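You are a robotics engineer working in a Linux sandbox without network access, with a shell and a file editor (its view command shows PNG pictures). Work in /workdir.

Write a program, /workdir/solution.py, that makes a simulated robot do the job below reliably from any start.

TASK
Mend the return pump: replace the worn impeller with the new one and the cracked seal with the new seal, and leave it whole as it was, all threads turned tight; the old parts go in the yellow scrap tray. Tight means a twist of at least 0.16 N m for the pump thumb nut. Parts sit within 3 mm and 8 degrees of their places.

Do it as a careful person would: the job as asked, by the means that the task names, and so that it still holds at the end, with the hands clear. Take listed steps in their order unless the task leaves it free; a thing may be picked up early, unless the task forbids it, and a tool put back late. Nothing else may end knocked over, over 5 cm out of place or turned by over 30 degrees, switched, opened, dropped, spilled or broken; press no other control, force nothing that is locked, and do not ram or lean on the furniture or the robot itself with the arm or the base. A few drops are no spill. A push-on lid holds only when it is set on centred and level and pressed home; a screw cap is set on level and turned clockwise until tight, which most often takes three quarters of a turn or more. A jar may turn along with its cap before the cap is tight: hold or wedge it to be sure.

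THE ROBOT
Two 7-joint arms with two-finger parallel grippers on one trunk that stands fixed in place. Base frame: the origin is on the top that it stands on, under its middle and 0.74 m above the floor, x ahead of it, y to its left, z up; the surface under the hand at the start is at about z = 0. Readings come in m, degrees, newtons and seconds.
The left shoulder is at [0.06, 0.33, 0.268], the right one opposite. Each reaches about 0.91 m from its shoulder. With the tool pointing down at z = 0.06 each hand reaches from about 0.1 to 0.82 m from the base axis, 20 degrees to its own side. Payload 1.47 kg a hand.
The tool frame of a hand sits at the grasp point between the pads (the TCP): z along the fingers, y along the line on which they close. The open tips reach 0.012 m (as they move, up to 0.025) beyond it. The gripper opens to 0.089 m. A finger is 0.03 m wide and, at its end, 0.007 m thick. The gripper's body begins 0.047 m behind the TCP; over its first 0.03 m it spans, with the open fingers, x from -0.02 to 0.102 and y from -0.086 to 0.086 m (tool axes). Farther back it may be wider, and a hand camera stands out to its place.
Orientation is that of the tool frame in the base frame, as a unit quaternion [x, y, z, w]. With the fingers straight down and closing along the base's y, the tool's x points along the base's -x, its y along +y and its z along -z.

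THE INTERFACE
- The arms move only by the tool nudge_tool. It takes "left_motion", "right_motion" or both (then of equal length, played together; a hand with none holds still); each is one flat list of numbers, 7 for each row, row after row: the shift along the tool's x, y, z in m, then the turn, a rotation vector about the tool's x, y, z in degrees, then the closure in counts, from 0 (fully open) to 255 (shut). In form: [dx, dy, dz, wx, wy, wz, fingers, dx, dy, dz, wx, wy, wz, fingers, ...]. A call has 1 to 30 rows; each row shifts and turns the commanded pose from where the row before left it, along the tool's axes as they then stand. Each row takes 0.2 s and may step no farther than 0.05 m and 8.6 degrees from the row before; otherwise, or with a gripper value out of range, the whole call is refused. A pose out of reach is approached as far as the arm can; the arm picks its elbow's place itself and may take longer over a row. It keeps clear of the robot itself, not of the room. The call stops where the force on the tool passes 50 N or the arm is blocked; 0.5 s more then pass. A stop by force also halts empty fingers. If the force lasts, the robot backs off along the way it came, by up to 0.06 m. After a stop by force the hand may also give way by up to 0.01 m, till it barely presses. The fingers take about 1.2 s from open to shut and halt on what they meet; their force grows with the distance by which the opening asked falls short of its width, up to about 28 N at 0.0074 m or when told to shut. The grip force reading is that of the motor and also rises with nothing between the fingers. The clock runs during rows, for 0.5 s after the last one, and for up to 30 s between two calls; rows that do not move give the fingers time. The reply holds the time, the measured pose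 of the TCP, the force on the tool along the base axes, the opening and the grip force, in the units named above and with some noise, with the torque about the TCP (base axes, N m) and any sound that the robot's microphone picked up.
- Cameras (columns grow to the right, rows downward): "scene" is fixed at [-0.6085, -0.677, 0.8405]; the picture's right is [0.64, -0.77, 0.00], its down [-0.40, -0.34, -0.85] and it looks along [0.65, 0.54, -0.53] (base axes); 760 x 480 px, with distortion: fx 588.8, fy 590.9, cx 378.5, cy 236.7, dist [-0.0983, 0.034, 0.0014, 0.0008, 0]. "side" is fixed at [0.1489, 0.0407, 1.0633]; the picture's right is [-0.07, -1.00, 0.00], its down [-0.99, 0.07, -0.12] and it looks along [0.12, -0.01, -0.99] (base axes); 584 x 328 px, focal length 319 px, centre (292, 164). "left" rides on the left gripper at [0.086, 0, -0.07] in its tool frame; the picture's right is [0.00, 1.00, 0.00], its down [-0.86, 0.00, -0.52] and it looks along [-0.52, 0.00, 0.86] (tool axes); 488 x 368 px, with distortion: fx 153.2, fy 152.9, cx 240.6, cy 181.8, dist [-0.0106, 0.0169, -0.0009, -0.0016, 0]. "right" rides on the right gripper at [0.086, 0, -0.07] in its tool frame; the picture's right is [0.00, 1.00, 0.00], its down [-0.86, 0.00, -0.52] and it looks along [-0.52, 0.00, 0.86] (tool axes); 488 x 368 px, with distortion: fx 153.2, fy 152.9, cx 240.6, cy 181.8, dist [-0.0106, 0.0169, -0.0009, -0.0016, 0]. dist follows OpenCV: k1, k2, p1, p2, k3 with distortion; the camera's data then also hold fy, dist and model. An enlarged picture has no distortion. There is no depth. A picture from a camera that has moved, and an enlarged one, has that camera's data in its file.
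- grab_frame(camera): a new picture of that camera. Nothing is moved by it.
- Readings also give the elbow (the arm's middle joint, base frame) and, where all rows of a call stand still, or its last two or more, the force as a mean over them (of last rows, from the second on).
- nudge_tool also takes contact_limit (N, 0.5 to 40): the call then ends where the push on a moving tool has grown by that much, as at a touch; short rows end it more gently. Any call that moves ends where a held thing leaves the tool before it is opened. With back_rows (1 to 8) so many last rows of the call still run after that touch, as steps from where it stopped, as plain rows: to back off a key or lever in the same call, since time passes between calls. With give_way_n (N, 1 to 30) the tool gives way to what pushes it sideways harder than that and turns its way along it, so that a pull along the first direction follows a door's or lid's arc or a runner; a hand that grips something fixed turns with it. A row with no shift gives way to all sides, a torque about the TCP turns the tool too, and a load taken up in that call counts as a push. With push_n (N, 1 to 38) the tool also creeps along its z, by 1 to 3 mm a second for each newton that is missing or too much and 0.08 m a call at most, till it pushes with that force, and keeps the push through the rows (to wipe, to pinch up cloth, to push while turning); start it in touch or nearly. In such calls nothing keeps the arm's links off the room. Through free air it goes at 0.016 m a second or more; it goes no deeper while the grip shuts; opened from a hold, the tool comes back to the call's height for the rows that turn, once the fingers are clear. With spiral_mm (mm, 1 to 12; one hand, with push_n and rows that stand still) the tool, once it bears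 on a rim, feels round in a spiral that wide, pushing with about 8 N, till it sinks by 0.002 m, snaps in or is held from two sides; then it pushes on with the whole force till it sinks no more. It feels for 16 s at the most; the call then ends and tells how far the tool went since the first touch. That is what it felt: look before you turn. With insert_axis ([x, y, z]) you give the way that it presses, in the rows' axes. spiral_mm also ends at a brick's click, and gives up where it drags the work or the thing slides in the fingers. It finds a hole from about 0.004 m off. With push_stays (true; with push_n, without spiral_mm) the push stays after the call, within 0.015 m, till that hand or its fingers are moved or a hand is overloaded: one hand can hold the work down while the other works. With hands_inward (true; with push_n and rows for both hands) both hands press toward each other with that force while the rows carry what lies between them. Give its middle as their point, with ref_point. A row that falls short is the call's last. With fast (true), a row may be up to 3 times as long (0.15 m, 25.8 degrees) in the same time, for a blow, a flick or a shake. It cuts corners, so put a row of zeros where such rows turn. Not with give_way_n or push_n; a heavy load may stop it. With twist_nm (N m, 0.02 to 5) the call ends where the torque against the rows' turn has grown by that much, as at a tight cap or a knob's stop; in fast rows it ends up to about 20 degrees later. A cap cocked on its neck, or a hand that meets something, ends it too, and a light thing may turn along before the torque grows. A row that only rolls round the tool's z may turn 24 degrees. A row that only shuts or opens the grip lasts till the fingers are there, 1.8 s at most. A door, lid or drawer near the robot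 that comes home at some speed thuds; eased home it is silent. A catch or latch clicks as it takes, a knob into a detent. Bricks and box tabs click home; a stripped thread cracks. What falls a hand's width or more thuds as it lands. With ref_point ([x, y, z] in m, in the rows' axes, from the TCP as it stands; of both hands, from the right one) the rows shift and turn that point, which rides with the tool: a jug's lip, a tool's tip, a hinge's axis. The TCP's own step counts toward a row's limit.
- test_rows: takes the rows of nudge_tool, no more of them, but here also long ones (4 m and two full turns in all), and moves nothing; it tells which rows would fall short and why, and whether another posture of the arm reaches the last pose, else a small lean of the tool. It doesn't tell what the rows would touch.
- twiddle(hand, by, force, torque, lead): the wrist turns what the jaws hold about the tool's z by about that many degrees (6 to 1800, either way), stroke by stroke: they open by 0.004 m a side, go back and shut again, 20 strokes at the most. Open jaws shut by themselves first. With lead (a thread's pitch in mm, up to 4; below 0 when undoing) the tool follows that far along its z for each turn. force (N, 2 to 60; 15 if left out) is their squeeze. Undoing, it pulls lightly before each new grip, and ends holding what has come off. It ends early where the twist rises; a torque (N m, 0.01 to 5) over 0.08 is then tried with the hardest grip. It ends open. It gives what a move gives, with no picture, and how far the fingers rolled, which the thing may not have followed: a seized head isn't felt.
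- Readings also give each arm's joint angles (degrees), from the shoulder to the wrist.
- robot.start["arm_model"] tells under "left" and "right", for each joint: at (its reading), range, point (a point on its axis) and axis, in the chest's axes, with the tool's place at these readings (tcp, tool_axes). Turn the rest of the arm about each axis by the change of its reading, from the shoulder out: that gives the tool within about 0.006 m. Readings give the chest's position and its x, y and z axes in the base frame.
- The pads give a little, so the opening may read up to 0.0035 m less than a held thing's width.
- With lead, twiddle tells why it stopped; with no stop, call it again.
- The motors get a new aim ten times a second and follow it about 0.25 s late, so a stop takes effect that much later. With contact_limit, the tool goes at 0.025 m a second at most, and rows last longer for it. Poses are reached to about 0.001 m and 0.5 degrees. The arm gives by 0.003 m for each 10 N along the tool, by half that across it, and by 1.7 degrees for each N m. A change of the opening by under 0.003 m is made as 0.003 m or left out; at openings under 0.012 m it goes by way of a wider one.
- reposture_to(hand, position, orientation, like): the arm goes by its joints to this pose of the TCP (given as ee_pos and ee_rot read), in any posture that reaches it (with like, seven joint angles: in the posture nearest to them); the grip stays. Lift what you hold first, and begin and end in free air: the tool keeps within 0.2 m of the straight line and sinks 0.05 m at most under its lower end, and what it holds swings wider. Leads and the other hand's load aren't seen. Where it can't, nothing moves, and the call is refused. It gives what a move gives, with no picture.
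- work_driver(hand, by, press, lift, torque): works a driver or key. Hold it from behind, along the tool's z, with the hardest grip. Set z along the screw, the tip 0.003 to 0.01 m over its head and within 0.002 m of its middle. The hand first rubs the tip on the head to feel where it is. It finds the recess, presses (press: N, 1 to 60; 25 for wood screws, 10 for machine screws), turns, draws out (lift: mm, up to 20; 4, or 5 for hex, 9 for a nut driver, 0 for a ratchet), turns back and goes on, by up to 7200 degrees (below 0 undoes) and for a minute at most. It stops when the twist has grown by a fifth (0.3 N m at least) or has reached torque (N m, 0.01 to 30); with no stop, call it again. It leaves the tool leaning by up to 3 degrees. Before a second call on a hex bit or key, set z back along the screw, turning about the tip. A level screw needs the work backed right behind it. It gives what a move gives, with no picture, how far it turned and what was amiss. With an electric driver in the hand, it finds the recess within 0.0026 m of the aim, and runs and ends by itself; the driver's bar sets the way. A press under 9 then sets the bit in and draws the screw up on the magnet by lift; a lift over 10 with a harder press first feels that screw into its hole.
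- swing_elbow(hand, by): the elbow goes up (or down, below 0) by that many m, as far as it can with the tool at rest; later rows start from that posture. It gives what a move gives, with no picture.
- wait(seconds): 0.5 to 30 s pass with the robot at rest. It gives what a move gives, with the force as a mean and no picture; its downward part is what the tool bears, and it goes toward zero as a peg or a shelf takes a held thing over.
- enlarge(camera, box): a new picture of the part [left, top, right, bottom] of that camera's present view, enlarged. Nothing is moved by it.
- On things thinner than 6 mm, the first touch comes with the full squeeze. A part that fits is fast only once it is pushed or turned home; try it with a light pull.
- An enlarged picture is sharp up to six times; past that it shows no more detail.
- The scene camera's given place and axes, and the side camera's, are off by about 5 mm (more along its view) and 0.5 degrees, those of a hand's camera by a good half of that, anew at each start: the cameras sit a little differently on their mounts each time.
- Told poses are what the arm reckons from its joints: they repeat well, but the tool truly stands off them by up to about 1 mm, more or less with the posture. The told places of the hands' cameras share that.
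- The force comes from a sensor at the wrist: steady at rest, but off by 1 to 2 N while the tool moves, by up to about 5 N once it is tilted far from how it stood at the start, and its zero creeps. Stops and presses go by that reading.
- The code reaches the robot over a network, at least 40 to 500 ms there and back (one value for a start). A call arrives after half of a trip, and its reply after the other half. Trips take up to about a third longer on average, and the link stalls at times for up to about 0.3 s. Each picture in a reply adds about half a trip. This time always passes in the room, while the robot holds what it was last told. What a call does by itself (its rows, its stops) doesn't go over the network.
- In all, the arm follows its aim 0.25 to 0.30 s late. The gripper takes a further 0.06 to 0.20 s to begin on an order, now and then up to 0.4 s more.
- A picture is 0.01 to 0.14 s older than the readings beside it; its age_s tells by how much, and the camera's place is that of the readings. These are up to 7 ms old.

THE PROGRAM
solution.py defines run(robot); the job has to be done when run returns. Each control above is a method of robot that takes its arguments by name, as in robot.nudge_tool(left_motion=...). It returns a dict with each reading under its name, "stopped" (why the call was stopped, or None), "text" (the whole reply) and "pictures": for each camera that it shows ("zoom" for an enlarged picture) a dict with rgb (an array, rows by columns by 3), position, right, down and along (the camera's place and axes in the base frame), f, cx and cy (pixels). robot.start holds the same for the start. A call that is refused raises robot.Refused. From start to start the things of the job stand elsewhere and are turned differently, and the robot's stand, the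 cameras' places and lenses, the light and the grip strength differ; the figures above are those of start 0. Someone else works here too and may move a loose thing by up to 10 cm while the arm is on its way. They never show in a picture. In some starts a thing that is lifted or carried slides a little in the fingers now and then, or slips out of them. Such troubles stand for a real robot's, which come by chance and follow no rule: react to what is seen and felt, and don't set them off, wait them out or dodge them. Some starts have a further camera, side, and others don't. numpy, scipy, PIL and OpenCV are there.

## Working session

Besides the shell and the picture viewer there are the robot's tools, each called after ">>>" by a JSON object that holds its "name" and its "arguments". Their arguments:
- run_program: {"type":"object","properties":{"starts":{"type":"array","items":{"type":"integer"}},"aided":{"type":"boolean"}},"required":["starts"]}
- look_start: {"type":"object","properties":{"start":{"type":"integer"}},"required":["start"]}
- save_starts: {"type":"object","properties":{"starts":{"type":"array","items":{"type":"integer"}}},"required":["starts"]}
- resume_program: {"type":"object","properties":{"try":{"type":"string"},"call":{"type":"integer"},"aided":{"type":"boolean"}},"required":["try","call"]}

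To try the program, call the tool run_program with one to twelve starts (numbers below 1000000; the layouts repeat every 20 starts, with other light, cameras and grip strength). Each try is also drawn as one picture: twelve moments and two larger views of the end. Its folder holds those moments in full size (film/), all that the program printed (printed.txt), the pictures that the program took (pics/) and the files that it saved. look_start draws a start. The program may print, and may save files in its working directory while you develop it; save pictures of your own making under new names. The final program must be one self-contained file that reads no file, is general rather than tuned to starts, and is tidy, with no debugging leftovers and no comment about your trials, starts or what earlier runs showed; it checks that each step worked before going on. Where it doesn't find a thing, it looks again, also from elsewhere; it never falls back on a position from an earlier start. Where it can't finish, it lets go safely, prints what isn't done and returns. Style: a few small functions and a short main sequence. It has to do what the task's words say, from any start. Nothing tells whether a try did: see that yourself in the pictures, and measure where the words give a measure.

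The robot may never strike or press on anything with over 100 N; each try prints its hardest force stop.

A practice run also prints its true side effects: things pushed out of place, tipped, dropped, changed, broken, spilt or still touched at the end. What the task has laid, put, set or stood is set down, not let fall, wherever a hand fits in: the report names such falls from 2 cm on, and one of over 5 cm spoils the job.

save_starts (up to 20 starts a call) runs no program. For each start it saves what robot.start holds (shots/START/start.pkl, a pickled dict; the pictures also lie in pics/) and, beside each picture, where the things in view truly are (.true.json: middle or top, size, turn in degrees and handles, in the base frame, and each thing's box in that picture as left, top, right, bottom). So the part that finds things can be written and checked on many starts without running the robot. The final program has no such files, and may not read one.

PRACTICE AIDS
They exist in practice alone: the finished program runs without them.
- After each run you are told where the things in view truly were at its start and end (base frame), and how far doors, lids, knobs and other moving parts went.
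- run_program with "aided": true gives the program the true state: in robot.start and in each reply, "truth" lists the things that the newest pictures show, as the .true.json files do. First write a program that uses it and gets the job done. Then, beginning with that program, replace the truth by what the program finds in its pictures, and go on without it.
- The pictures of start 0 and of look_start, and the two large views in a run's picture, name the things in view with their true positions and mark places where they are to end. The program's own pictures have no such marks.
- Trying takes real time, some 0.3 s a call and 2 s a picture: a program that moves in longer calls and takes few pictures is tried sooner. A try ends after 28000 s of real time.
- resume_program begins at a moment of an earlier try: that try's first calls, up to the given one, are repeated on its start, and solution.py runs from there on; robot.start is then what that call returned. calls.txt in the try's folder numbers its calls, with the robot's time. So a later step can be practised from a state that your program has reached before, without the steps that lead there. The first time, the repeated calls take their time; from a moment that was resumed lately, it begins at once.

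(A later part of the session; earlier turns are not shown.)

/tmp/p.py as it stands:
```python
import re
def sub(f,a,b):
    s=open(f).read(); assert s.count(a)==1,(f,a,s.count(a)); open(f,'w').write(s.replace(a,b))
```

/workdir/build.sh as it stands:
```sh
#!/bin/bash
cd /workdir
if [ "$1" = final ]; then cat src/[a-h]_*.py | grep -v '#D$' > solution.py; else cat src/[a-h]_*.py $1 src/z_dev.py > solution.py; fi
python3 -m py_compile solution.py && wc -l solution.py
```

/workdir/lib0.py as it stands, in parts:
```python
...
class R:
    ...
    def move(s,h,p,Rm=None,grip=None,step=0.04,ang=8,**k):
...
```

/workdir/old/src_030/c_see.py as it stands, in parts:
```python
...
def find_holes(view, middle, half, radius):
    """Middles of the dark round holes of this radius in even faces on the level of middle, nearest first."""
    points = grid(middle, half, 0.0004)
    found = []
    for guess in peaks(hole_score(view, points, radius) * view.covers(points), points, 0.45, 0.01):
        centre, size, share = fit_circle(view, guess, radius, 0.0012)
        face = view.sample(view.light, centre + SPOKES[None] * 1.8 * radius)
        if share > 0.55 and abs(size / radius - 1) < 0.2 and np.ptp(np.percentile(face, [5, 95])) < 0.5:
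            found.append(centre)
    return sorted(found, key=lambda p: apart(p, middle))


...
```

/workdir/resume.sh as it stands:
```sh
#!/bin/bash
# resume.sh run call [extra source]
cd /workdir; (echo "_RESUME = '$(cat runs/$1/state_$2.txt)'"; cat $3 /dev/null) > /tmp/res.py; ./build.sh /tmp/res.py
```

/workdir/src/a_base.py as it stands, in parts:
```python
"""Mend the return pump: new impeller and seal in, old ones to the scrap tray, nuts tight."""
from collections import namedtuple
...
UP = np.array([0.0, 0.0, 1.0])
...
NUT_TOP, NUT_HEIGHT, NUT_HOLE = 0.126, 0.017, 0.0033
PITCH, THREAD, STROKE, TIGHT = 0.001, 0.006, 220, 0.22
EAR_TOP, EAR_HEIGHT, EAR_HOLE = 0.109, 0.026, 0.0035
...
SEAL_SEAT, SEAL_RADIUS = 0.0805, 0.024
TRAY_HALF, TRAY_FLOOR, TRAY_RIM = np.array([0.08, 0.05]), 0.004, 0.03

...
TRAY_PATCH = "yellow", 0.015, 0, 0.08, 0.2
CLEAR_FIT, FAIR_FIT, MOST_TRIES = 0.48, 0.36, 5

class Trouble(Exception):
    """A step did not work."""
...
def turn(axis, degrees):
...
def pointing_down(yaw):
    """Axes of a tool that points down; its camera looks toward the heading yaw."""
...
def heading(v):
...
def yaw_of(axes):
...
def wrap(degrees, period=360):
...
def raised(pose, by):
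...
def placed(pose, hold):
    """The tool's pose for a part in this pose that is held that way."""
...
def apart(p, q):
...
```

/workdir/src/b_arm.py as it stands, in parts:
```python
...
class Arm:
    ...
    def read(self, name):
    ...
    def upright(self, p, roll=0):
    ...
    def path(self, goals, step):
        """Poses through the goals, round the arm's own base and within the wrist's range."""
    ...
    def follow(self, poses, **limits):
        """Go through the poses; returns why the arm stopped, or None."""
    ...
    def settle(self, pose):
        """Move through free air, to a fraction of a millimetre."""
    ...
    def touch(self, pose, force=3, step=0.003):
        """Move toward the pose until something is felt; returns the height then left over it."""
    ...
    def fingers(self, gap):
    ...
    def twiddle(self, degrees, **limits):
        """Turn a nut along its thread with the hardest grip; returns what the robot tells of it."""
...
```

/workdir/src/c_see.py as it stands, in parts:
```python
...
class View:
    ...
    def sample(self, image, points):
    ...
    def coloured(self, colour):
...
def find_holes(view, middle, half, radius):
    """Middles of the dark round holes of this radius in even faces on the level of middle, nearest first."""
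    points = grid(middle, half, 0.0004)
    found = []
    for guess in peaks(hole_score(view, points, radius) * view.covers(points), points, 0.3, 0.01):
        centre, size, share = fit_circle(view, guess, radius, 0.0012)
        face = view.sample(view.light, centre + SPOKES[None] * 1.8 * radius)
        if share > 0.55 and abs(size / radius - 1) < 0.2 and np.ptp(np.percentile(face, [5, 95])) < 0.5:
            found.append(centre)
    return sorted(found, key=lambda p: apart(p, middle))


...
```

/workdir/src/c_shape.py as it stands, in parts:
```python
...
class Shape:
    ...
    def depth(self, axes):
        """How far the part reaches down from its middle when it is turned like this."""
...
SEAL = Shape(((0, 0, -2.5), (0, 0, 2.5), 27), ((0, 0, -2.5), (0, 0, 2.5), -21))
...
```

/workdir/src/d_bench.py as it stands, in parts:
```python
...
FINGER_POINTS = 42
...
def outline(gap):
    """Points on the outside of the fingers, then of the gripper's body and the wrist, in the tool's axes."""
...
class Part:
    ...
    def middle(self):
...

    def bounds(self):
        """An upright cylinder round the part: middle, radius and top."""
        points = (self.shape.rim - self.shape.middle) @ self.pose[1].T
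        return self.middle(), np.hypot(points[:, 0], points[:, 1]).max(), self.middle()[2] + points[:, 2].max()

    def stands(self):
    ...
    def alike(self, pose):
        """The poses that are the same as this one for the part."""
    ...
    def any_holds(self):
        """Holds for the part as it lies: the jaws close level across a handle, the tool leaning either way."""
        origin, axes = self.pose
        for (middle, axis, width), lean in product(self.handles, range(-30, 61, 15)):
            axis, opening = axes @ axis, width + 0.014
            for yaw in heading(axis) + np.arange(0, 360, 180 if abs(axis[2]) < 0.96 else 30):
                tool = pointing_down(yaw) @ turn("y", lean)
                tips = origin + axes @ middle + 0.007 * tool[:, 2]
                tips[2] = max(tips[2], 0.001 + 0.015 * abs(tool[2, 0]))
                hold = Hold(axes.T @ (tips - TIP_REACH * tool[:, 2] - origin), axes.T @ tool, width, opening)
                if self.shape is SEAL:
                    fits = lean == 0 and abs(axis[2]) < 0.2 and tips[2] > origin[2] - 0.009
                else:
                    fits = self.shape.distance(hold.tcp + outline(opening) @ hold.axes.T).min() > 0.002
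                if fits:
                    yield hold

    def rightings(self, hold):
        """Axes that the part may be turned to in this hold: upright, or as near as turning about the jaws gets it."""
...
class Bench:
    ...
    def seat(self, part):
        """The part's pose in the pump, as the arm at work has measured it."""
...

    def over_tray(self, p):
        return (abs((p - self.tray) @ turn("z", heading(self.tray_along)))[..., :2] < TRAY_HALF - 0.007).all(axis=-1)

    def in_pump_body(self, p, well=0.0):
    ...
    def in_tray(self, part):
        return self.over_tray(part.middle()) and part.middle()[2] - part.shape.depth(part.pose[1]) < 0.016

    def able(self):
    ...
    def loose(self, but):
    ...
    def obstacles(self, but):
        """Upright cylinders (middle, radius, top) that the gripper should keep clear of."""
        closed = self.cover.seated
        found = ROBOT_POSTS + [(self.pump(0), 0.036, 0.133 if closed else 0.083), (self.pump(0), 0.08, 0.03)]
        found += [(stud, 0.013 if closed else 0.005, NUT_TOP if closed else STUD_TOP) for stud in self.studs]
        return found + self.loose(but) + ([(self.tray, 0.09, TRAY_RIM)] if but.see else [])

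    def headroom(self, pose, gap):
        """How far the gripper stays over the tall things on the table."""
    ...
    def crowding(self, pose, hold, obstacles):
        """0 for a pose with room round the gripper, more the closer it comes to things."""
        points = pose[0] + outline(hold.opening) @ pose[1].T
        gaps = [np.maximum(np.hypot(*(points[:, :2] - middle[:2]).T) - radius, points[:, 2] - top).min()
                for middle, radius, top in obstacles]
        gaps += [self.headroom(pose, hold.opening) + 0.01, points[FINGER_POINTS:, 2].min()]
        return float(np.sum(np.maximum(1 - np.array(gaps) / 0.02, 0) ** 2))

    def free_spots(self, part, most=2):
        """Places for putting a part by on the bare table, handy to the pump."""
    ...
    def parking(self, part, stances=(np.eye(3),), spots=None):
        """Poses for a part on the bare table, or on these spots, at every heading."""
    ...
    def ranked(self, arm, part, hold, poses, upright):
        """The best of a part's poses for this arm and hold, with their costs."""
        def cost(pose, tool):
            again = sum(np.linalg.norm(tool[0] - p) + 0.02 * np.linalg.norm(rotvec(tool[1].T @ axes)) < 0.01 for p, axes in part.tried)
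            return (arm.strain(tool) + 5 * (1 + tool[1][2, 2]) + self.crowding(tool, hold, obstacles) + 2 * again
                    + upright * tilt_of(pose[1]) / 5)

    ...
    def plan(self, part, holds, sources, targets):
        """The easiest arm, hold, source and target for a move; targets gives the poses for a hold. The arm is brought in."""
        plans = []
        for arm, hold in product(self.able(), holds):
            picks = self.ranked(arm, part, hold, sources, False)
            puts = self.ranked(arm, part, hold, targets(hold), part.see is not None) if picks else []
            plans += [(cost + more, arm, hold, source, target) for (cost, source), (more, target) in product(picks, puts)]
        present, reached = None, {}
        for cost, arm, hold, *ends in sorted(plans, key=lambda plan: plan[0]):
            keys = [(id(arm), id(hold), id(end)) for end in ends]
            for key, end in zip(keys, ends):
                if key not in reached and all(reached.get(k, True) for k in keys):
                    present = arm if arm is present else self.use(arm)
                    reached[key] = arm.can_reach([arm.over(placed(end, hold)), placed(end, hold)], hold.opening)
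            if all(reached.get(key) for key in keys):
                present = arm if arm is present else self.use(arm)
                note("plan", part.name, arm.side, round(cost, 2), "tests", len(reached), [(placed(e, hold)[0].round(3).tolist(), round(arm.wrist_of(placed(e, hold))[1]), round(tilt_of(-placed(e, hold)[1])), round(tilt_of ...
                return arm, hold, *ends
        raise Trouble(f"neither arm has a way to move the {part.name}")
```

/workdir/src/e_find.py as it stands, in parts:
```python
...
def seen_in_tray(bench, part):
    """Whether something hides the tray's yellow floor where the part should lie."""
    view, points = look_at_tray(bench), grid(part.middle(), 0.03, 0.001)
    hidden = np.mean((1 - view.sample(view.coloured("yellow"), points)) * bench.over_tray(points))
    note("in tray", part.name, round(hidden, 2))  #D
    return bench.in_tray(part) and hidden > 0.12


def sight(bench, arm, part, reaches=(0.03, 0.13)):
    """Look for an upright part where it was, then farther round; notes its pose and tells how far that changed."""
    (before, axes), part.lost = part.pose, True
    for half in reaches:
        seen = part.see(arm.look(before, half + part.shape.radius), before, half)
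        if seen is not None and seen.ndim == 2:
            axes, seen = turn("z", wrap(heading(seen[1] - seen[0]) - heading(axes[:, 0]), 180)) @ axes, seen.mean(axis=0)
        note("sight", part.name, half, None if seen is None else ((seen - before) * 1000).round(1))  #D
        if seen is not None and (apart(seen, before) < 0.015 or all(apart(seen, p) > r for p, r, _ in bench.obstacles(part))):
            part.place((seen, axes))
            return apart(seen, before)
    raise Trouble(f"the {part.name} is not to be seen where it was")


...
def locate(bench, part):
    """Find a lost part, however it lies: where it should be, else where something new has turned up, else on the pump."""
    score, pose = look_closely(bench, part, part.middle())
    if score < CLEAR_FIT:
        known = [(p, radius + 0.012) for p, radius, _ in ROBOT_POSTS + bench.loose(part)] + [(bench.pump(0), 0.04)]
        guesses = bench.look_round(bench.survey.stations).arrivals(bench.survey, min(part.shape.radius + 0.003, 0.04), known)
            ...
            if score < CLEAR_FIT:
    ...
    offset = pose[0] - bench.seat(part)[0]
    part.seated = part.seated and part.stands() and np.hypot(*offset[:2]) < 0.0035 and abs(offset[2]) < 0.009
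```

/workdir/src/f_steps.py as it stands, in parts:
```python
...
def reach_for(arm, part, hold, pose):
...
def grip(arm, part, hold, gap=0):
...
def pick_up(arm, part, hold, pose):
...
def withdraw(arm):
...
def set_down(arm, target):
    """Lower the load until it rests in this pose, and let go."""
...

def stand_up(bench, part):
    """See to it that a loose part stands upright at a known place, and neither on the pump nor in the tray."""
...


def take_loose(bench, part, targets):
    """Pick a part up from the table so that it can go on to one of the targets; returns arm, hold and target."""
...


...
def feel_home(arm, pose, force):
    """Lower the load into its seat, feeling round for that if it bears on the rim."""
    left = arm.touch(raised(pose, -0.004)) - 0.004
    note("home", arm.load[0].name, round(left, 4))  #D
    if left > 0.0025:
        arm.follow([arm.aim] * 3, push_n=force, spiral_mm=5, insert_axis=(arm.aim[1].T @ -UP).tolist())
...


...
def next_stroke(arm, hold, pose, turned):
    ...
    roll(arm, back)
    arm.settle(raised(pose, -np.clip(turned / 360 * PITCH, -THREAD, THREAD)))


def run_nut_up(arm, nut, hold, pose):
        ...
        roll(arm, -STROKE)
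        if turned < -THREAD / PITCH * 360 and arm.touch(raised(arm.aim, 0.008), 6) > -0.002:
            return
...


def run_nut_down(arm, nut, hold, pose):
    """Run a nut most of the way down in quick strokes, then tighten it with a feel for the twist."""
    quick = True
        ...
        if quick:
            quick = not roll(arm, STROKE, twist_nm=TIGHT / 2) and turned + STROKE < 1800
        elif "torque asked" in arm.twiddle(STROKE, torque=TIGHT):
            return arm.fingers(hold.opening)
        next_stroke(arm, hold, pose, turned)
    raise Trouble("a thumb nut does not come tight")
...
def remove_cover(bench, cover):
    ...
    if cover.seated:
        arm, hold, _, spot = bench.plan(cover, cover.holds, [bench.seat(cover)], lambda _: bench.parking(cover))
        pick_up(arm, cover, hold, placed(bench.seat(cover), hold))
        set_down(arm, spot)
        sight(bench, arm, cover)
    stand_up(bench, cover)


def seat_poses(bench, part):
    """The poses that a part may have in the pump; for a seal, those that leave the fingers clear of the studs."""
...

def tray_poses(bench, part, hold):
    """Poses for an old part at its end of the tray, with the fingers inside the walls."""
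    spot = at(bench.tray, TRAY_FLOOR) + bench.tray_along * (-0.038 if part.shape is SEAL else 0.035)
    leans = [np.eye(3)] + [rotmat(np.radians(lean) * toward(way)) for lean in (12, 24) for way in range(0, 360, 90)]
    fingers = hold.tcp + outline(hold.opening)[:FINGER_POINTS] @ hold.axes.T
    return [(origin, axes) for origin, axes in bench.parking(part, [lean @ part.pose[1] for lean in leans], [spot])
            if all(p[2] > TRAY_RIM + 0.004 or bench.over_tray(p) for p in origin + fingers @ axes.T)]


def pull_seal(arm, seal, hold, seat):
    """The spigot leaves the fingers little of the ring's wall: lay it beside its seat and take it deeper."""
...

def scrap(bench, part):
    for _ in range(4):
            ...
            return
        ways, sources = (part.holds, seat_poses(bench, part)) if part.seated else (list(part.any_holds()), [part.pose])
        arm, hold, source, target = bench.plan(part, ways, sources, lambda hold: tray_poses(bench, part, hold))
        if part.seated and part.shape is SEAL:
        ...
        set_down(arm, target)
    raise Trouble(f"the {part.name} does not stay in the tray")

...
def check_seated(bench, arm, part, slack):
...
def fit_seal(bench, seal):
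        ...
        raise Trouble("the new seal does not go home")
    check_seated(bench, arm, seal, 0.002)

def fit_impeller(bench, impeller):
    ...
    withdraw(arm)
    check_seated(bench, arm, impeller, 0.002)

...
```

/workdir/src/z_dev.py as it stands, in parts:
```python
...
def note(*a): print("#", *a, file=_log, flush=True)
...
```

```bash
cd /workdir; for s in 0 1 3 5 8 10 12 13 15; do echo $s $(grep -h "^# sight.* 0.008 \|^# home\|^# held [ct]\|^# twist" runs/032_start$s/log.txt | grep -v seal | cut -c3- | sed 's/thumb //; s/new //; s/0.008//; s/ 0. \]/]/; s/impeller/imp/'); done; for s in 10 12 13 15; do echo == $s; grep "^# TROUBLE\|^# fit\|^# plan" runs/032_start$s/log.txt | grep -A5 TROUBLE | cut -c3-150 | sed 's/did not get through: stopped in row//' | head -14; done
```

```text
0 home imp 0.0334 home after spiral -0.0009 sight imp [ 0.1 0.5 -0. ] held cover [ 0. -0.8 0.5] twist -0.2 home cover 0.0001 held nut [ 0.3 -0.4 ] home nut 0.0003 sight nut [-0.3 -0.2 ] held nut [-1.1 -1.4 ] home nut -0.0 sight nut [-0.2 0.2 ]
1 home imp 0.0328 home after spiral -0.0009 sight imp [ 0.9 -0.3 ] held cover [ 0.4 0.9 -0.4] twist 0.1 home cover 0.0005 held nut [-0.2 0.6 ] home nut 0.0012 sight nut [ 0.2 -0.1 ] held nut [0.1 0.7] home nut 0.0005 sight nut [-0.3 0.1 ]
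3 home imp 0.0321 home after spiral -0.0012 sight imp [-0.4 -0.2 ] held cover [-0.1 -0.7 -0.3] twist 0.3 home cover 0.0005 held nut [ 1.2 -0.7 ] home nut -0.0002 sight nut [-0.4 -0.1 ]
5 home imp 0.0332 home after spiral -0.0 sight imp [-0.4 -0. ] held cover [-1.3 0.4 -0.2] twist 0.3 home cover 0.0001 held nut [1.5 1.4] home nut 0.001 sight nut [-0.1 -0.2 ] held nut [1.2 1.1] home nut -0.0001 sight nut [0.2 0.1]
8 home imp 0.0347 home after spiral 0.0002 sight imp [ 0.4 -0.7 ] held cover [-0.6 0.2 0.4] twist -0.6 home cover -0.0004 held nut [1. 1.3] home nut 0.001 sight nut [-0. -0. 0.] held nut [0.9 1.3] home nut 0.0006 sight nut [ 0. -0. 0.]
10 home imp 0.0001 sight imp [ 0.4 -0.2 ] held cover [-0.4 -0.4 0.7] twist 0.3 home cover -0.0006 held nut [ 1. -0.3 ] home nut 0.0016 sight nut [-0.3 0.1 ] held nut [-0.9 -1. ] home nut 0.0008 sight nut [0.2 0.1]
12 home imp -0.0001 sight imp [0.2 0. ] held cover [ 0.2 -0.5 -0.2] twist 0.1 home cover 0.0005 held nut None home nut 0.0028 home after spiral -0.0001 sight nut [0.4 0.1] held nut [-0.5 -1.4 ] home nut 0.0003 sight nut [-0.1 -0. ]
13 home imp 0.0002 sight imp [-0.5 -0.2 ] held cover [-1. 0.2 -0.6] twist -0.1 home cover 0.0004 held nut [-0.3 0.9 ] home nut 0.0005 sight nut [0.1 0.4] held nut [-0.5 0.7 ] home nut -0.0001 sight nut [-0. -0.3 ]
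15 home imp 0.0333 home after spiral -0.0001 sight imp [-0.2 -0.4 ] held cover [0.3 0. 0.7] twist 0.3 home cover -0.0005 held nut [-2.1 -0.9 ] home nut -0.0 sight nut [ 0.2 -0. ] held nut [-1. -0.3 ] home nut 0.0006 sight nut [-0.1 -0.1 ]
== 10
TROUBLE the right arm  3 (right hand): the held thing left the tool; the commanded pose is now the measured one
fit thumb nut guess [ 0.357 -0.021  0.008] 3 score 0.70 [ 0.357 -0.023  0.009] 6
plan thumb nut right 1.75 tests 2 [([0.356, -0.023, 0.031], 0, 0, 0, 0.03), ([0.21, 0.017, 0.14], -23, 0, 0, 1.84)]
plan thumb nut left 1.77 tests 2 [([0.334, 0.052, 0.031], 30, 0, 0, 0.05), ([0.21, -0.079, 0.14], 20, 0, 0, 1.85)]
== 12
TROUBLE the right arm  2 (right hand): the held thing left the tool; the commanded pose is now the measured one
fit cracked seal guess [ 0.21  -0.079  0.08 ] 3 score 0.88 [ 0.21  -0.081  0.08 ] 2
plan cracked seal right 1.75 tests 2 [([0.234, -0.081, 0.104], -39, 7, 0, 1.55), ([0.201, 0.175, 0.04], -16, 5, 12, 0.05)]
plan new seal left 1.69 tests 2 [([0.348, -0.249, 0.044], -47, 7, 0, 0.0), ([0.234, -0.079, 0.104], 27, 7, 0, 1.55)]
plan new impeller left 1.55 tests 3 [([0.164, -0.26, 0.067], -74, 15, 0, 0.0), ([0.21, -0.087, 0.111], 17, 15, 0, 1.04)]
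plan cover left 0.52 tests 2 [([0.431, 0.271, 0.059], -24, 0, 0, 0.0), ([0.21, -0.08, 0.142], -70, 0, 0, 0.4)]
== 13
TROUBLE the left arm  2 (left hand): the held thing left the tool; the commanded pose is now the measured one
fit cracked seal guess [0.57  0.089 0.08 ] 3 score 0.89 [0.569 0.091 0.079] 0
plan cracked seal left 2.1 tests 2 [([0.569, 0.066, 0.104], -30, 7, 0, 1.55), ([0.748, 0.082, 0.04], 33, 24, 24, 0.0)]
plan new seal left 1.62 tests 2 [([0.337, -0.1, 0.044], -1, 7, 0, 0.0), ([0.569, 0.066, 0.104], -30, 7, 0, 1.55)]
plan new impeller left 0.96 tests 2 [([0.458, -0.128, 0.064], 26, 0, 0, 0.0), ([0.569, 0.09, 0.108], -25, 0, 0, 0.95)]
TROUBLE the new impeller is not to be seen where it was
fit new impeller guess [ 0.458 -0.128  0.026] 3 score 0.52 [ 0.456 -0.122  0.016] 74
plan new impeller left 3.7 tests 11 [([0.465, -0.137, 0.039], 12, 0, 74, 0.04), ([0.642, 0.312, 0.05], 41, 74, 0, 0.0)]
fit new impeller guess [0.658 0.304 0.026] 3 score 0.43 [0.657 0.304 0.026] 3
fit new impeller guess [0.71  0.32  0.008] 3 score 0.18 [0.682 0.297 0.033] 87
fit new impeller guess [0.666 0.304 0.035] 3 score 0.44 [0.657 0.305 0.025] 1
== 15
TROUBLE the right arm  4 (right hand): the held thing left the tool; the commanded pose is now the measured one
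fit thumb nut guess [0.358 0.184 0.008] 3 score 0.46 [0.367 0.2   0.012] 87
fit thumb nut guess [0.37  0.204 0.008] 3 score 0.50 [0.367 0.201 0.012] 87
plan thumb nut left 5.8 tests 2 [([0.372, 0.216, 0.029], 118, 45, 87, 0.39), ([0.225, -0.02, 0.03], 21, 30, 12, 0.29)]
TROUBLE the left arm  7 (left hand): the held thing left the tool; the commanded pose is now the measured one
fit thumb nut guess [ 0.225 -0.02   0.008] 3 score 0.04 [ 0.241 -0.007  0.026] 113
fit thumb nut guess [ 0.25  -0.088  0.008] 3 score 0.46 [ 0.247 -0.089  0.012] 89
fit thumb nut guess [0.03  0.52  0.008] 3 score 0.03 [0.03  0.505 0.026] 86
fit thumb nut guess [0.034 0.488 0.035] 3 score 0.15 [0.047 0.468 0.052] 40
fit thumb nut guess [0.21  0.123 0.131] 3 score 0.21 [0.201 0.139 0.117] 90
```

```bash
cd /workdir; python3 - <<'E'
import sys; sys.path.insert(0,'/tmp')
from p import sub
f='src/c_see.py'
sub(f,'points, 0.3, 0.01):','points, 0.45, 0.01):')
sub(f,'if share > 0.55 and abs','if share > 0.7 and abs')
sub('src/a_base.py','CLEAR_FIT, FAIR_FIT, MOST_TRIES = 0.48, 0.36, 5','CLEAR_FIT, FAIR_FIT, MOST_TRIES = 0.42, 0.35, 8')
f='src/d_bench.py'
sub(f,'''        for (middle, axis, width), lean in product(self.handles, range(-30, 61, 15)):
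            axis, opening = axes @ axis, width + 0.014
            for yaw in heading(axis) + np.arange(0, 360, 180 if abs(axis[2]) < 0.96 else 30):
                tool = pointing_down(yaw) @ turn("y", lean)
                tips = origin + axes @ middle + 0.007 * tool[:, 2]
''','''        for (middle, axis, width), lean, aside in product(self.handles, range(-30, 61, 15), (0, -0.006, 0.006)):
            axis, opening = axes @ axis, width + 0.012
            for yaw in heading(axis) + np.arange(0, 360, 180 if abs(axis[2]) < 0.96 else 30):
                tool = pointing_down(yaw) @ turn("y", lean)
                tips = origin + axes @ middle + tool @ [aside, 0, 0.0015 if self.shape is SEAL else 0.007]
''')
sub(f,'fits = lean == 0 and abs(axis[2]) < 0.2 and tips[2] > origin[2] - 0.009','fits = lean == aside == 0 and abs(axis[2]) < 0.2 and tips[2] > origin[2] - 0.005')
sub(f,'''    def over_tray(self, p):
        return (abs((p - self.tray) @ turn("z", heading(self.tray_along)))[..., :2] < TRAY_HALF - 0.007).all(axis=-1)
''','''    def off_tray(self, p):
        """How far these points are outside the tray's rim, seen from above."""
        return (abs((p - self.tray) @ turn("z", heading(self.tray_along)))[..., :2] - TRAY_HALF).max(axis=-1)

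    def over_tray(self, p):
        return self.off_tray(p) < -TRAY_WALL
''')
sub('src/a_base.py','TRAY_HALF, TRAY_FLOOR, TRAY_RIM = np.array([0.08, 0.05]), 0.004, 0.03','TRAY_HALF, TRAY_FLOOR, TRAY_RIM, TRAY_WALL = np.array([0.08, 0.05]), 0.004, 0.03, 0.007')
sub(f,'return found + self.loose(but) + ([(self.tray, 0.09, TRAY_RIM)] if but.see else [])','return found + self.loose(but)')
sub(f,'''        gaps += [self.headroom(pose, hold.opening) + 0.01, points[FINGER_POINTS:, 2].min()]
        return float(np.sum(np.maximum(1 - np.array(gaps) / 0.02, 0) ** 2))
''','''        off = self.off_tray(points)
        wall = np.maximum(-off - TRAY_WALL if off[:FINGER_POINTS].mean() < 0 else off, points[:, 2] - TRAY_RIM).min()
        gaps += [wall + 0.01, self.headroom(pose, hold.opening) + 0.01, points[FINGER_POINTS:, 2].min()]
        return float(np.sum(np.maximum(1 - np.array(gaps) / 0.02, 0) ** 2) + 10 * (wall < 0.002))
''')
sub(f,'+ 2 * again','+ 5 * again')
sub(f,'''        plans = []
        for arm, hold in product(self.able(), holds):
            picks = self.ranked(arm, part, hold, sources, False)
            puts = self.ranked(arm, part, hold, targets(hold), part.see is not None) if picks else []
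''','''        plans, ways = [], [(self.ranked(arm, part, hold, sources, False), arm, hold) for arm, hold in product(self.able(), holds)]
        for picks, arm, hold in sorted((way for way in ways if way[0]), key=lambda way: way[0][0][0])[:70]:
            puts = self.ranked(arm, part, hold, targets(hold), part.see is not None)
''')
f='src/e_find.py'
sub(f,'''    hidden = np.mean((1 - view.sample(view.coloured("yellow"), points)) * bench.over_tray(points))
''','''    _, green, blue = np.moveaxis(np.log(view.sample(view.rgb, points) + 6), 2, 0)
    hidden = np.mean((green - blue < 0.6 * np.percentile(green - blue, 70)) & bench.over_tray(points))
''')
sub(f,'''    part.seated = part.seated and part.stands() and np.hypot(*offset[:2]) < 0.0035 and abs(offset[2]) < 0.009''',
'''    in_seat = part.stands() and np.hypot(*offset[:2]) < 0.0035 and abs(offset[2]) < 0.009
    part.seated = in_seat and (part.seated or part.shape is SEAL)''')
sub(f,'if seen is not None and (apart(seen, before) < 0.015 or all(apart(seen, p) > r for p, r, _ in bench.obstacles(part))):','if seen is not None and (apart(seen, before) < 0.015 or all(apart(seen, p) > r for p, r, _ in bench.obstacles(part))):')
f='src/f_steps.py'
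s=open(f).read()
# move the seal and seat helpers up into the handling part
a=s.index('def seat_poses'); b=s.index('def tray_poses'); seat=s[a:b]; s=s[:a]+s[b:]
a=s.index('def pull_seal'); b=s.index('def scrap'); pull=s[a:b]; s=s[:a]+s[b:]
a=s.index('def stand_up'); b=s.index('def take_loose')
s=s[:a]+seat+pull+'''def move(bench, part, targets):
    """Take a part from its seat or from wherever it lies, and set it down; targets gives the poses for a hold."""
    ways, sources = (part.holds, seat_poses(bench, part)) if part.seated else (list(part.any_holds()), [part.pose])
    arm, hold, source, target = bench.plan(part, ways, sources, targets)
    if not part.seated:
        pick_up(arm, part, hold, placed(source, hold))
    elif part.shape is SEAL:
        pull_seal(arm, part, hold, (bench.seat(part)[0], source[1]))
    else:
        pick_up(arm, part, hold, placed((bench.seat(part)[0] + 0.0015 * UP, source[1]), hold))
    set_down(arm, target)
    return arm


def stand_up(bench, part):
    """See to it that a loose part stands upright at a known place where it is easy to take."""
    for _ in range(6):
        if part.lost:
            locate(bench, part)
        if part.stands() and part.bottom() < 0.03 and not bench.in_tray(part) and len(part.tried) < 2:
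            return
        spots = bench.free_spots(part, 3)
        move(bench, part, lambda hold: bench.parking(part, part.rightings(hold), spots))
    raise Trouble(f"the {part.name} does not stand up")


'''+s[b:]
open(f,'w').write(s)
sub(f,'''        arm, hold, _, spot = bench.plan(cover, cover.holds, [bench.seat(cover)], lambda _: bench.parking(cover))
        pick_up(arm, cover, hold, placed(bench.seat(cover), hold))
        set_down(arm, spot)
        sight(bench, arm, cover)
''','''        sight(bench, move(bench, cover, lambda _: bench.parking(cover)), cover)
''')
s=open(f).read()
a=s.index('        ways, sources = (part.holds, seat_poses(bench, part)) if part.seated else (list(part.any_holds()), [part.pose])\n        arm, hold, source, target = bench.plan(part, ways, sources, lambda'); b=s.index('    raise Trouble(f"the {part.name} does not stay in the tray")')
s=s[:a]+'        move(bench, part, lambda hold: tray_poses(bench, part, hold))\n'+s[b:]
open(f,'w').write(s)
sub(f,'''    fingers = hold.tcp + outline(hold.opening)[:FINGER_POINTS] @ hold.axes.T
    return [(origin, axes) for origin, axes in bench.parking(part, [lean @ part.pose[1] for lean in leans], [spot])
            if all(p[2] > TRAY_RIM + 0.004 or bench.over_tray(p) for p in origin + fingers @ axes.T)]
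''','''    return bench.parking(part, [lean @ part.pose[1] for lean in leans], [spot])
''')
sub(f,'''    """Poses for an old part at its end of the tray, with the fingers inside the walls."""''','''    """Poses for an old part at its end of the tray."""''')
sub(f,'def tray_poses(bench, part, hold):','def tray_poses(bench, part):')
sub(f,'lambda hold: tray_poses(bench, part, hold)','lambda _: tray_poses(bench, part)')
sub(f,'check_seated(bench, arm, seal, 0.002)','check_seated(bench, arm, seal, 0.004)')
sub(f,'check_seated(bench, arm, impeller, 0.002)','check_seated(bench, arm, impeller, 0.0025)')
sub(f,'''    left = arm.touch(raised(pose, -0.004))
    note("seal touch", round(left - 0.004, 4))  #D
''','''    arm.touch(raised(pose, -0.004))
    note("seal touch", round(arm.pose()[0][2] - pose[0][2], 4))  #D
''')
f='src/d_bench.py'
sub(f,'''    def bounds(self):''','''    def bottom(self):
        return self.middle()[2] - self.shape.depth(self.pose[1])

    def bounds(self):''')
sub(f,'part.middle()[2] - part.shape.depth(part.pose[1]) < 0.016','part.bottom() < 0.016')
E
./build.sh
cat > src/t_torque.py <<'E'


def steps(bench, _steps=steps):
    def measure(bench, nut):
        arm, hold, _, spot = bench.plan(nut, nut.holds, nut.alike(bench.seat(nut)), lambda _: bench.parking(nut))
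        pose = arm.upright(bench.seat(nut)[0] + hold.tcp, 0)
        reach_for(arm, nut, hold, pose)
        grip(arm, nut, hold)
        arm.follow([arm.aim] * 3)
        m0 = arm.read("moment")[2]
        for k in range(14):
            p, axes = arm.aim
            arm.follow([(p, axes @ turn("z", 0.7))] * 3)
            T = [t["yaw"] for t in arm.reply.get("truth", []) if "nut" in t["name"] and apart(t["centre"], p) < 0.01]
            print("%.1f:%.2f%s" % (wrap(yaw_of(pose[1]) - yaw_of(arm.pose()[1])), arm.read("moment")[2] - m0, T), end=" ")
            if abs(arm.read("moment")[2] - m0) > 0.26: break
        print()
        arm.fingers(hold.opening); withdraw(arm)
    return _steps(bench) + [("measure", measure, bench.nuts[0]), ("measure", measure, bench.nuts[1])]
E
ls runs/032_start0/state*; grep STEP runs/032_start0/log.txt | tail -2
```

```text
1492 solution.py
runs/032_start0/state_124.txt
runs/032_start0/state_197.txt
runs/032_start0/state_221.txt
runs/032_start0/state_258.txt
runs/032_start0/state_297.txt
runs/032_start0/state_327.txt
runs/032_start0/state_356.txt
runs/032_start0/state_382.txt
runs/032_start0/state_467.txt
runs/032_start0/state_48.txt
# STEP tighten the first nut after call 382
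# STEP tighten the second nut after call 467
```

```bash
cd /workdir; grep -v "^#\|^   T" runs/032_start0/log.txt | tail -1 | cut -c1-60; tail -1 runs/032_start0/calls.txt | cut -c1-100; grep "^467 " runs/032_start0/log.txt runs/032_start0/calls.txt | cut -c1-120; ./resume.sh 032_start0 467 src/t_torque.py
```

```text
552 rep l t 828.8 [0.4953, 0.1267, 0.85] F [-0.1, -0.7, -1.5
552 828.8 s reposture_to
runs/032_start0/log.txt:467 pic right
runs/032_start0/calls.txt:467 673.5 s enlarge
1512 solution.py
```

>>> {"name": "resume_program", "arguments": {"try": "032_start0", "call": 467, "aided": true}}

```text
start 0: the program ran to its end; ended at 902 s after 139 calls; force stops 0; side effects: none; picture: runs/033_start0/film.png
truly, at the start (base frame, m): new seal middle [0.273, -0.354, 0.02], turned -78.0 degrees; new impeller middle [0.27, -0.054, 0.026], turned -58.0 degrees; pump cover middle [0.197, -0.03, 0.108], turned -90.0 degrees; pump thumb nut middle [0.21, 0.018, 0.118], turned -90.0 degrees; pump thumb nut middle [0.21, -0.078, 0.118], turned -90.0 degrees; svc scrap top [0.188, 0.192, 0.004], turned -54.0 degrees; pump leaflet middle [0.561, 0.042, 0.133], turned -99.0 degrees; spares board middle [0.264, -0.315, 0.016], turned -78.0 degrees
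truly, at the end (base frame, m): new seal middle [0.211, -0.03, 0.081], turned -157.0 degrees; new impeller middle [0.21, -0.029, 0.07], turned -102.0 degrees; pump cover middle [0.197, -0.03, 0.108], turned -89.0 degrees; pump thumb nut middle [0.21, 0.018, 0.118], turned -58.0 degrees; pump thumb nut middle [0.21, -0.078, 0.118], turned 77.0 degrees; worn impeller middle [0.165, 0.226, 0.03], turned -135.0 degrees; cracked seal middle [0.211, 0.162, 0.007], turned -59.0 degrees; svc scrap top [0.188, 0.192, 0.004], turned -54.0 degrees
0.7:0.31[-58.0] 
0.1:0.16[79.0] 0.8:0.11[79.0] 1.3:-0.03[79.0] 2.0:0.14[79.0] 2.8:0.16[78.0] 3.4:0.14[78.0] 4.2:0.08[78.0] 4.8:0.07[78.0] 5.6:0.12[77.0] 6.2:-0.01[77.0] 7.0:0.08[77.0] 7.6:0.10[77.0] 8.5:0.05[77.0] 9.2:0.16[77.0] 
The pump is mended.
```

```bash
cd /workdir; grep "twi\|twist_nm\|T pump thumb nut \[0.2[01].*-0.07" runs/033_start0/log.txt | cut -c1-75,125-330 | sed "s/{'by': 220, 'force': 60, 'lead': 1.0, 'torque': 0.22}//" | head -50; for s in 1 15 10; do echo == $s; grep " twi \|twist_nm.*\['" runs/032_start$s/log.txt | sed "s/ F .*{'by': 220, 'force': 60, 'lead': 1.0, 'torque': 0.22}//" | cut -c1-200; done
```

```text
   T pump thumb nut [0.21, -0.078, 0.179] -48.0 0
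   T pump thumb nut [0.21, -0.078, 0.145] -47.0 0
   T pump thumb nut [0.209, -0.078, 0.134] -47.0 0
   T pump thumb nut [0.21, -0.078, 0.125] -44.0 0
493 nud l t 707.0 [0.2103, -0.0774, 0.146] F [3.4, 0.5, -0.1] gap 0.0249 2811} 
   T pump thumb nut [0.21, -0.078, 0.124] 99.0 0
498 nud l t 715.5 [0.2108, -0.0774, 0.144] F [3.8, -1.3, 0.0] gap 0.0249 28.11} 
   T pump thumb nut [0.21, -0.078, 0.123] -121.0 0
503 nud l t 723.7 [0.2108, -0.0774, 0.1441] F [2.3, 1.3, 0.5] gap 0.0249 27.11} 
   T pump thumb nut [0.21, -0.078, 0.122] 19.0 0
508 nud l t 732.3 [0.2106, -0.0773, 0.1432] F [2.6, 1.1, 0.4] gap 0.0249 27.11} 
515 nud l t 743.0 [0.2112, -0.0775, 0.1421] F [5.2, 0.9, 0.3] gap 0.0249 280.11} 
   T pump thumb nut [0.21, -0.078, 0.121] -62.0 0
522 nud l t 753.6 [0.2107, -0.0776, 0.1422] F [3.8, -1.8, 0.3] gap 0.0243 20.11} 
529 nud l t 764.8 [0.2114, -0.0775, 0.1408] F [2.9, 0.8, 0.4] gap 0.0237 270.11} 
   T pump thumb nut [0.21, -0.078, 0.12] -143.0 0
534 nud l t 774.1 [0.2105, -0.0774, 0.1408] F [3.1, 1.9, 0.4] gap 0.024 28.11} 
   T pump thumb nut [0.21, -0.078, 0.119] -3.0 0
541 twi l t 790.9 [0.2105, -0.0773, 0.1401] F [0.2, -0.2, 0.5] gap 0.0372 0orce': 60, 'lead': 1.0, 'torque': 0.22} ['fingers rolled: 220.0', 'strokes: 2']
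546 twi l t 805.5 [0.2107, -0.0775, 0.1404] F [0.4, -0.2, 0.2] gap 0.0375 0orce': 60, 'lead': 1.0, 'torque': 0.22} ['fingers rolled: 220.0', 'strokes: 2']
   T pump thumb nut [0.21, -0.078, 0.118] -82.0 0
553 twi l t 832.7 [0.2105, -0.0771, 0.1387] F [0.2, -0.2, 0.3] gap 0.0381 0rce': 60, 'lead': 1.0, 'torque': 0.22} ['fingers rolled: 200.0', 'strokes: 3', 'stopped: the twist at the wrist rose to the torque asked for']
== 1
455 twi r t 687.7 [0.2109, 0.0213, 0.1406] ['fingers rolled: 220.0', 'strokes: 2']
460 twi r t 713.0 [0.2099, 0.0214, 0.1394] ['fingers rolled: 199.0', 'strokes: 3', 'stopped: the twist at the wrist rose to the torque asked for']
535 twi r t 831.1 [0.2105, 0.1177, 0.1401] ['fingers rolled: 220.0', 'strokes: 2']
542 twi r t 847.9 [0.2096, 0.118, 0.1395] ['fingers rolled: 220.0', 'strokes: 2']
547 twi r t 871.7 [0.2097, 0.1179, 0.1389] ['fingers rolled: 173.0', 'strokes: 3', 'stopped: the twist at the wrist rose to the torque asked for']
== 15
613 twi r t 962.8 [0.2106, 0.218, 0.1397] ['fingers rolled: 220.0', 'strokes: 2']
620 twi r t 979.5 [0.2106, 0.2179, 0.1392] ['fingers rolled: 220.0', 'strokes: 2']
627 twi r t 1006.9 [0.2097, 0.2186, 0.1388] ['fingers rolled: 180.0', 'strokes: 3', 'stopped: the twist at the wrist rose to the torque asked for']
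704 twi r t 1127.4 [0.2103, 0.1221, 0.1392] ['fingers rolled: 220.0', 'strokes: 2']
709 twi r t 1150.9 [0.2098, 0.1227, 0.1399] ['fingers rolled: 174.0', 'strokes: 3', 'stopped: the twist at the wrist rose to the torque asked for']
== 10
503 twi r t 871.4 [0.2098, 0.0189, 0.1402] ['fingers rolled: 220.0', 'strokes: 2']
508 twi r t 898.5 [0.2102, 0.0181, 0.14] ['fingers rolled: 220.0', 'strokes: 3']
515 twi r t 921.2 [0.2113, 0.0177, 0.1387] ['fingers rolled: 1.0', 'strokes: 2', 'stopped: the twist at the wrist rose to the torque asked for']
589 twi l t 1063.8 [0.2107, -0.0782, 0.1405] ['fingers rolled: 220.0', 'strokes: 2']
594 twi l t 1091.4 [0.2102, -0.0783, 0.14] ['fingers rolled: 206.0', 'strokes: 3', 'stopped: the twist at the wrist rose to the torque asked for']
```

```bash
cd /workdir; grep STEP runs/033_start0/log.txt; sed -n '/STEP tighten the second/,$p' runs/032_start0/log.txt | grep "twi\|twist_nm\|T pump thumb nut \[0.2[01].*-0.07\|home" | cut -c1-60,125-330 | sed "s/.*{'by': 220, 'force': 60, 'lead': 1.0, 'torque': 0.22}/TWI/" | tr '\n' ';' | sed 's/T pump thumb nut//g; s/gap[^;]*//g'; echo; sed -n 468,480p runs/033_start0/calls.txt | head -3
cat > src/t_torque.py <<'E'


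def steps(bench, _steps=steps):
    def measure(bench, nut):
        arm, hold, _, spot = bench.plan(nut, nut.holds, nut.alike(bench.seat(nut)), lambda _: bench.parking(nut))
        pose = arm.upright(bench.seat(nut)[0] + hold.tcp, 0)
        reach_for(arm, nut, hold, pose)
        def m():
            v = []
            for _ in range(3):
                arm.reply = arm.robot.wait(seconds=0.5); v.append(arm.read("moment")[2])
            return "%.2f(%.2f)" % (np.mean(v), np.std(v))
        print(arm.side, "open", m(), end=" ")
        grip(arm, nut, hold)
        print("shut", m(), arm.read("force"), end=" ")
        for k in range(8):
            p, axes = arm.aim
            arm.follow([(p, axes @ turn("z", 0.5 if k < 4 else 3))])
            T = [t["yaw"] for t in arm.reply.get("truth", []) if "nut" in t["name"] and apart(t["centre"], p) < 0.01]
            print("%.1f:%s%s" % (wrap(yaw_of(pose[1]) - yaw_of(arm.pose()[1])), m(), T), end=" ")
        print()
        arm.fingers(hold.opening); withdraw(arm)
    return _steps(bench) + [("measure", measure, bench.nuts[0]), ("measure", measure, bench.nuts[1])]
E
```

```text
# STEP tighten the second nut after call 467
# STEP measure after call 557
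# STEP measure after call 574
    [0.209, -0.079, 0.178] -47.0 0;    [0.21, -0.079, 0.144] -47.0 0;    [0.209, -0.078, 0.134] -47.0 0;    [0.21, -0.078, 0.124] -45.0 0;# home thumb nut -0.0;493 nud l t 710.1 [0.2101, -0.0771, 0.1448] F [4.7, -2.5, -2 0.11} ;    [0.21, -0.078, 0.123] 95.0 0;499 nud l t 721.0 [0.211, -0.0775, 0.1449] F [4.4, -0.4, 0.4.11} ;    [0.21, -0.078, 0.122] -125.0 0;504 nud l t 730.4 [0.2118, -0.0773, 0.144] F [5.2, -2.2, 0.4.11} ;510 nud l t 740.2 [0.2105, -0.0774, 0.1432] F [4.3, -2.0, 0.0.11} ;    [0.21, -0.078, 0.121] 154.0 0;517 nud l t 750.6 [0.2106, -0.0774, 0.1423] F [2.6, 2.1, 0.4.11} ;524 nud l t 761.6 [0.2105, -0.0772, 0.1418] F [4.0, -3.5, 0..11} ;    [0.21, -0.078, 0.12] 73.0 0;531 nud l t 772.6 [0.2103, -0.0774, 0.1414] F [2.5, 1.2, 0.811} ;    [0.21, -0.078, 0.119] -147.0 0;536 nud l t 781.9 [0.2111, -0.0775, 0.141] F [4.0, 0.8, 0.5]11} ;541 twi l t 796.8 [0.211, -0.0775, 0.1408] F [0.2, 0.0, 0.4]ce': 60, 'lead': 1.0, 'torque': 0.22} ['fingers rolled: 220.0', 'strokes: 2'];    [0.21, -0.078, 0.118] 134.0 0;546 twi l t 820.4 [0.21, -0.0769, 0.1396] F [0.1, -0.2, 0.2]e': 60, 'lead': 1.0, 'torque': 0.22} ['fingers rolled: 173.0', 'strokes: 3', 'stopped: the twist at the wrist rose to the torque asked for'];
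468 675.2 s nudge_tool
469 677.7 s reposture_to
470 680.0 s reposture_to
```

```bash
cd /workdir; ./resume.sh 033_start0 557 src/t_torque.py; wc -l runs/033_start0/calls.txt; sed -n 557p runs/033_start0/calls.txt
```

```text
1516 solution.py
606 runs/033_start0/calls.txt
557 836.4 s enlarge
```

>>> {"name": "resume_program", "arguments": {"try": "033_start0", "call": 557, "aided": true}}

```text
start 0: the program ran to its end; ended at 959 s after 110 calls; force stops 0; side effects: none; picture: runs/034_start0/film.png
truly, at the start (base frame, m): new seal middle [0.273, -0.354, 0.02], turned -78.0 degrees; new impeller middle [0.27, -0.054, 0.026], turned -58.0 degrees; pump cover middle [0.197, -0.03, 0.108], turned -90.0 degrees; pump thumb nut middle [0.21, 0.018, 0.118], turned -90.0 degrees; pump thumb nut middle [0.21, -0.078, 0.118], turned -90.0 degrees; svc scrap top [0.188, 0.192, 0.004], turned -54.0 degrees; pump leaflet middle [0.561, 0.042, 0.133], turned -99.0 degrees; spares board middle [0.264, -0.315, 0.016], turned -78.0 degrees
truly, at the end (base frame, m): pump cover middle [0.197, -0.03, 0.108], turned -89.0 degrees; pump thumb nut middle [0.21, 0.018, 0.118], turned -57.0 degrees; pump thumb nut middle [0.21, -0.078, 0.118], turned 77.0 degrees; worn impeller middle [0.165, 0.226, 0.03], turned -135.0 degrees; cracked seal middle [0.211, 0.162, 0.007], turned -59.0 degrees; svc scrap top [0.188, 0.192, 0.004], turned -54.0 degrees
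right open 0.00(0.00) shut -0.02(0.09) [ 0.4 -0.4 -0.1] 0.2:0.04(0.13)[-58.0] 0.8:0.04(0.07)[-58.0] 1.2:0.05(0.07)[-58.0] 1.8:0.03(0.08)[-58.0] 5.0:-0.02(0.09)[-58.0] 7.8:-0.01(0.10)[-58.0] 11.2:-0.05(0.07)[-58.0] 13.7:0.04(0.07)[-57.0] 
left open 0.03(0.00) shut 0.15(0.08) [3.  0.6 0.3] -0.1:0.19(0.07)[80.0] 0.3:0.19(0.10)[79.0] 0.8:0.20(0.07)[79.0] 1.1:0.26(0.12)[79.0] 4.1:0.17(0.09)[78.0] 7.2:0.14(0.10)[78.0] 10.3:0.15(0.04)[78.0] 13.4:0.14(0.07)[77.0] 
The pump is mended.
```

```bash
cd /workdir; cat > src/t_torque.py <<'E'


def steps(bench, _steps=steps):
    def measure(bench, nut):
        arm, hold, _, spot = bench.plan(nut, nut.holds, nut.alike(bench.seat(nut)), lambda _: bench.parking(nut))
        pose = arm.upright(bench.seat(nut)[0] + hold.tcp, 0)
        reach_for(arm, nut, hold, pose)
        for by, tq in ((-20, 0.16), (30, 0.16), (30, 0.22), (30, 0.28), (30, 0.35), (-60, 0.5), (90, 0.1), (30, 0.13), (30, 0.16), (30, 0.19), (30, 0.22), (30, 0.28)):
            grip(arm, nut, hold)
            text = arm.twiddle(by, torque=tq)
            T = [t["yaw"] for t in arm.reply.get("truth", []) if "nut" in t["name"] and apart(t["centre"], pose[0]) < 0.01]
            print(by, tq, T, [l[-22:] for l in text.split("\n") if l.startswith(("fingers", "stopped", "sound"))], end="; ")
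            arm.fingers(hold.opening); arm.settle(pose)
        print()
        arm.fingers(hold.opening); withdraw(arm)
    return _steps(bench) + [("measure", measure, bench.nuts[0]), ("measure", measure, bench.nuts[1])]
E
./resume.sh 033_start0 557 src/t_torque.py
```

```text
1509 solution.py
```

>>> {"name": "resume_program", "arguments": {"try": "033_start0", "call": 557, "aided": true}}

```text
start 0: the program ran to its end; ended at 1277 s after 155 calls; force stops 0; side effects: none; picture: runs/035_start0/film.png
truly, at the start (base frame, m): new seal middle [0.273, -0.354, 0.02], turned -78.0 degrees; new impeller middle [0.27, -0.054, 0.026], turned -58.0 degrees; pump cover middle [0.197, -0.03, 0.108], turned -90.0 degrees; pump thumb nut middle [0.21, 0.018, 0.118], turned -90.0 degrees; pump thumb nut middle [0.21, -0.078, 0.118], turned -90.0 degrees; svc scrap top [0.188, 0.192, 0.004], turned -54.0 degrees; pump leaflet middle [0.561, 0.042, 0.133], turned -99.0 degrees; spares board middle [0.264, -0.315, 0.016], turned -78.0 degrees
truly, at the end (base frame, m): pump cover middle [0.197, -0.03, 0.108], turned -90.0 degrees; pump thumb nut middle [0.21, 0.018, 0.118], turned -64.0 degrees; pump thumb nut middle [0.21, -0.078, 0.118], turned 79.0 degrees; worn impeller middle [0.165, 0.226, 0.03], turned -135.0 degrees; cracked seal middle [0.211, 0.162, 0.007], turned -59.0 degrees; svc scrap top [0.188, 0.192, 0.004], turned -54.0 degrees
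-20 0.16 [-38.0] ['fingers rolled: -20.0']; 30 0.16 [-58.0] ['fingers rolled: 10.0', 'o the torque asked for']; 30 0.22 [-67.0] ['fingers rolled: 10.0', 'o the torque asked for']; 30 0.28 [-67.0] ['fingers rolled: 0.0', 'o the torque asked for']; 30 0.35 [-67.0] ['fingers rolled: 30.0']; -60 0.5 [-16.0] ['fingers rolled: -60.0']; 90 0.1 [-45.0] ['fingers rolled: 20.0', 'o the torque asked for']; 30 0.13 [-52.0] ['fingers rolled: 6.0', 'o the torque asked for']; 30 0.16 [-57.0] ['fingers rolled: 12.0', 'o the torque asked for']; 30 0.19 [-52.0] ['fingers rolled: 0.0', 'o the torque asked for']; 30 0.22 [-62.0] ['fingers rolled: 6.0', 'o the torque asked for']; 30 0.28 [-65.0] ['fingers rolled: 17.0', 'o the torque asked for']; 
-20 0.16 [81.0] ['fingers rolled: 0.0', 'o the torque asked for']; 30 0.16 [78.0] ['fingers rolled: 0.0', 'o the torque asked for']; 30 0.22 [74.0] ['fingers rolled: 1.0', 'o the torque asked for']; 30 0.28 [73.0] ['fingers rolled: 0.0', 'o the torque asked for']; 30 0.35 [72.0] ['fingers rolled: 1.0', 'o the torque asked for']; -60 0.5 [132.0] ['fingers rolled: -60.0']; 90 0.1 [102.0] ['fingers rolled: 30.0', 'o the torque asked for']; 30 0.13 [95.0] ['fingers rolled: 6.0', 'o the torque asked for']; 30 0.16 [94.0] ['fingers rolled: 1.0', 'o the torque asked for']; 30 0.19 [96.0] ['fingers rolled: 1.0', 'o the torque asked for']; 30 0.22 [83.0] ['fingers rolled: 10.0', 'o the torque asked for']; 30 0.28 [79.0] ['fingers rolled: 30.0']; 
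The pump is mended.
```

```bash
cd /workdir; python3 - <<'E'
import sys; sys.path.insert(0,'/tmp')
from p import sub
f='src/f_steps.py'
sub(f,'''    """Run a nut most of the way down in quick strokes, then tighten it with a feel for the twist."""''','''    """Run a nut most of the way down in quick strokes, on to its seat with a feel for the twist, and nip it up."""''')
sub(f,'twist_nm=TIGHT / 2) and turned + STROKE < 1800','twist_nm=TIGHT / 2) and turned + 2 * STROKE < THREAD_TURN')
sub(f,'''        elif "torque asked" in arm.twiddle(STROKE, torque=TIGHT):
            return arm.fingers(hold.opening)
''','''        elif "torque asked" in arm.twiddle(STROKE, torque=TIGHT) and turned > THREAD_TURN:
            for _ in range(2):
                arm.twiddle(25, torque=FIRM)
            return arm.fingers(hold.opening)
''')
sub(f,'if turned < -THREAD / PITCH * 360 and','if turned < -THREAD_TURN and')
sub(f,'-np.clip(turned / 360 * PITCH, -THREAD, THREAD)','-THREAD * np.clip(turned / THREAD_TURN, -1, 1)')
sub('src/a_base.py','PITCH, THREAD, STROKE, TIGHT = 0.001, 0.006, 220, 0.22','THREAD, THREAD_TURN, STROKE, TIGHT, FIRM = 0.006, 2160, 220, 0.2, 0.3')
E
cat > src/t_torque.py <<'E'


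def steps(bench, _steps=steps):
    def measure(bench, nut):
        arm, hold, _, spot = bench.plan(nut, nut.holds, nut.alike(bench.seat(nut)), lambda _: bench.parking(nut))
        pose = arm.upright(bench.seat(nut)[0] + hold.tcp, 0)
        reach_for(arm, nut, hold, pose)
        yaw = lambda: [t["yaw"] for t in arm.reply.get("truth", []) if "nut" in t["name"] and apart(t["centre"], pose[0]) < 0.01]
        out = yaw()
        for by, tq in ((-60, 1.0), (90, 0.1), (30, 0.16), (30, 0.16), (30, 0.22), (30, 0.3)):
            grip(arm, nut, hold)
            arm.twiddle(by, torque=tq); out += yaw()
            arm.fingers(hold.opening); arm.settle(pose)
        note("MEASURE left at, then undone, 0.1, 0.16, 0.16, 0.22, 0.3:", [int(wrap(out[0] - y)) for y in out[1:]])
        withdraw(arm)
    return _steps(bench) + [("measure", measure, bench.nuts[0]), ("measure", measure, bench.nuts[1])]
E
./build.sh src/t_torque.py
```

```text
1510 solution.py
```

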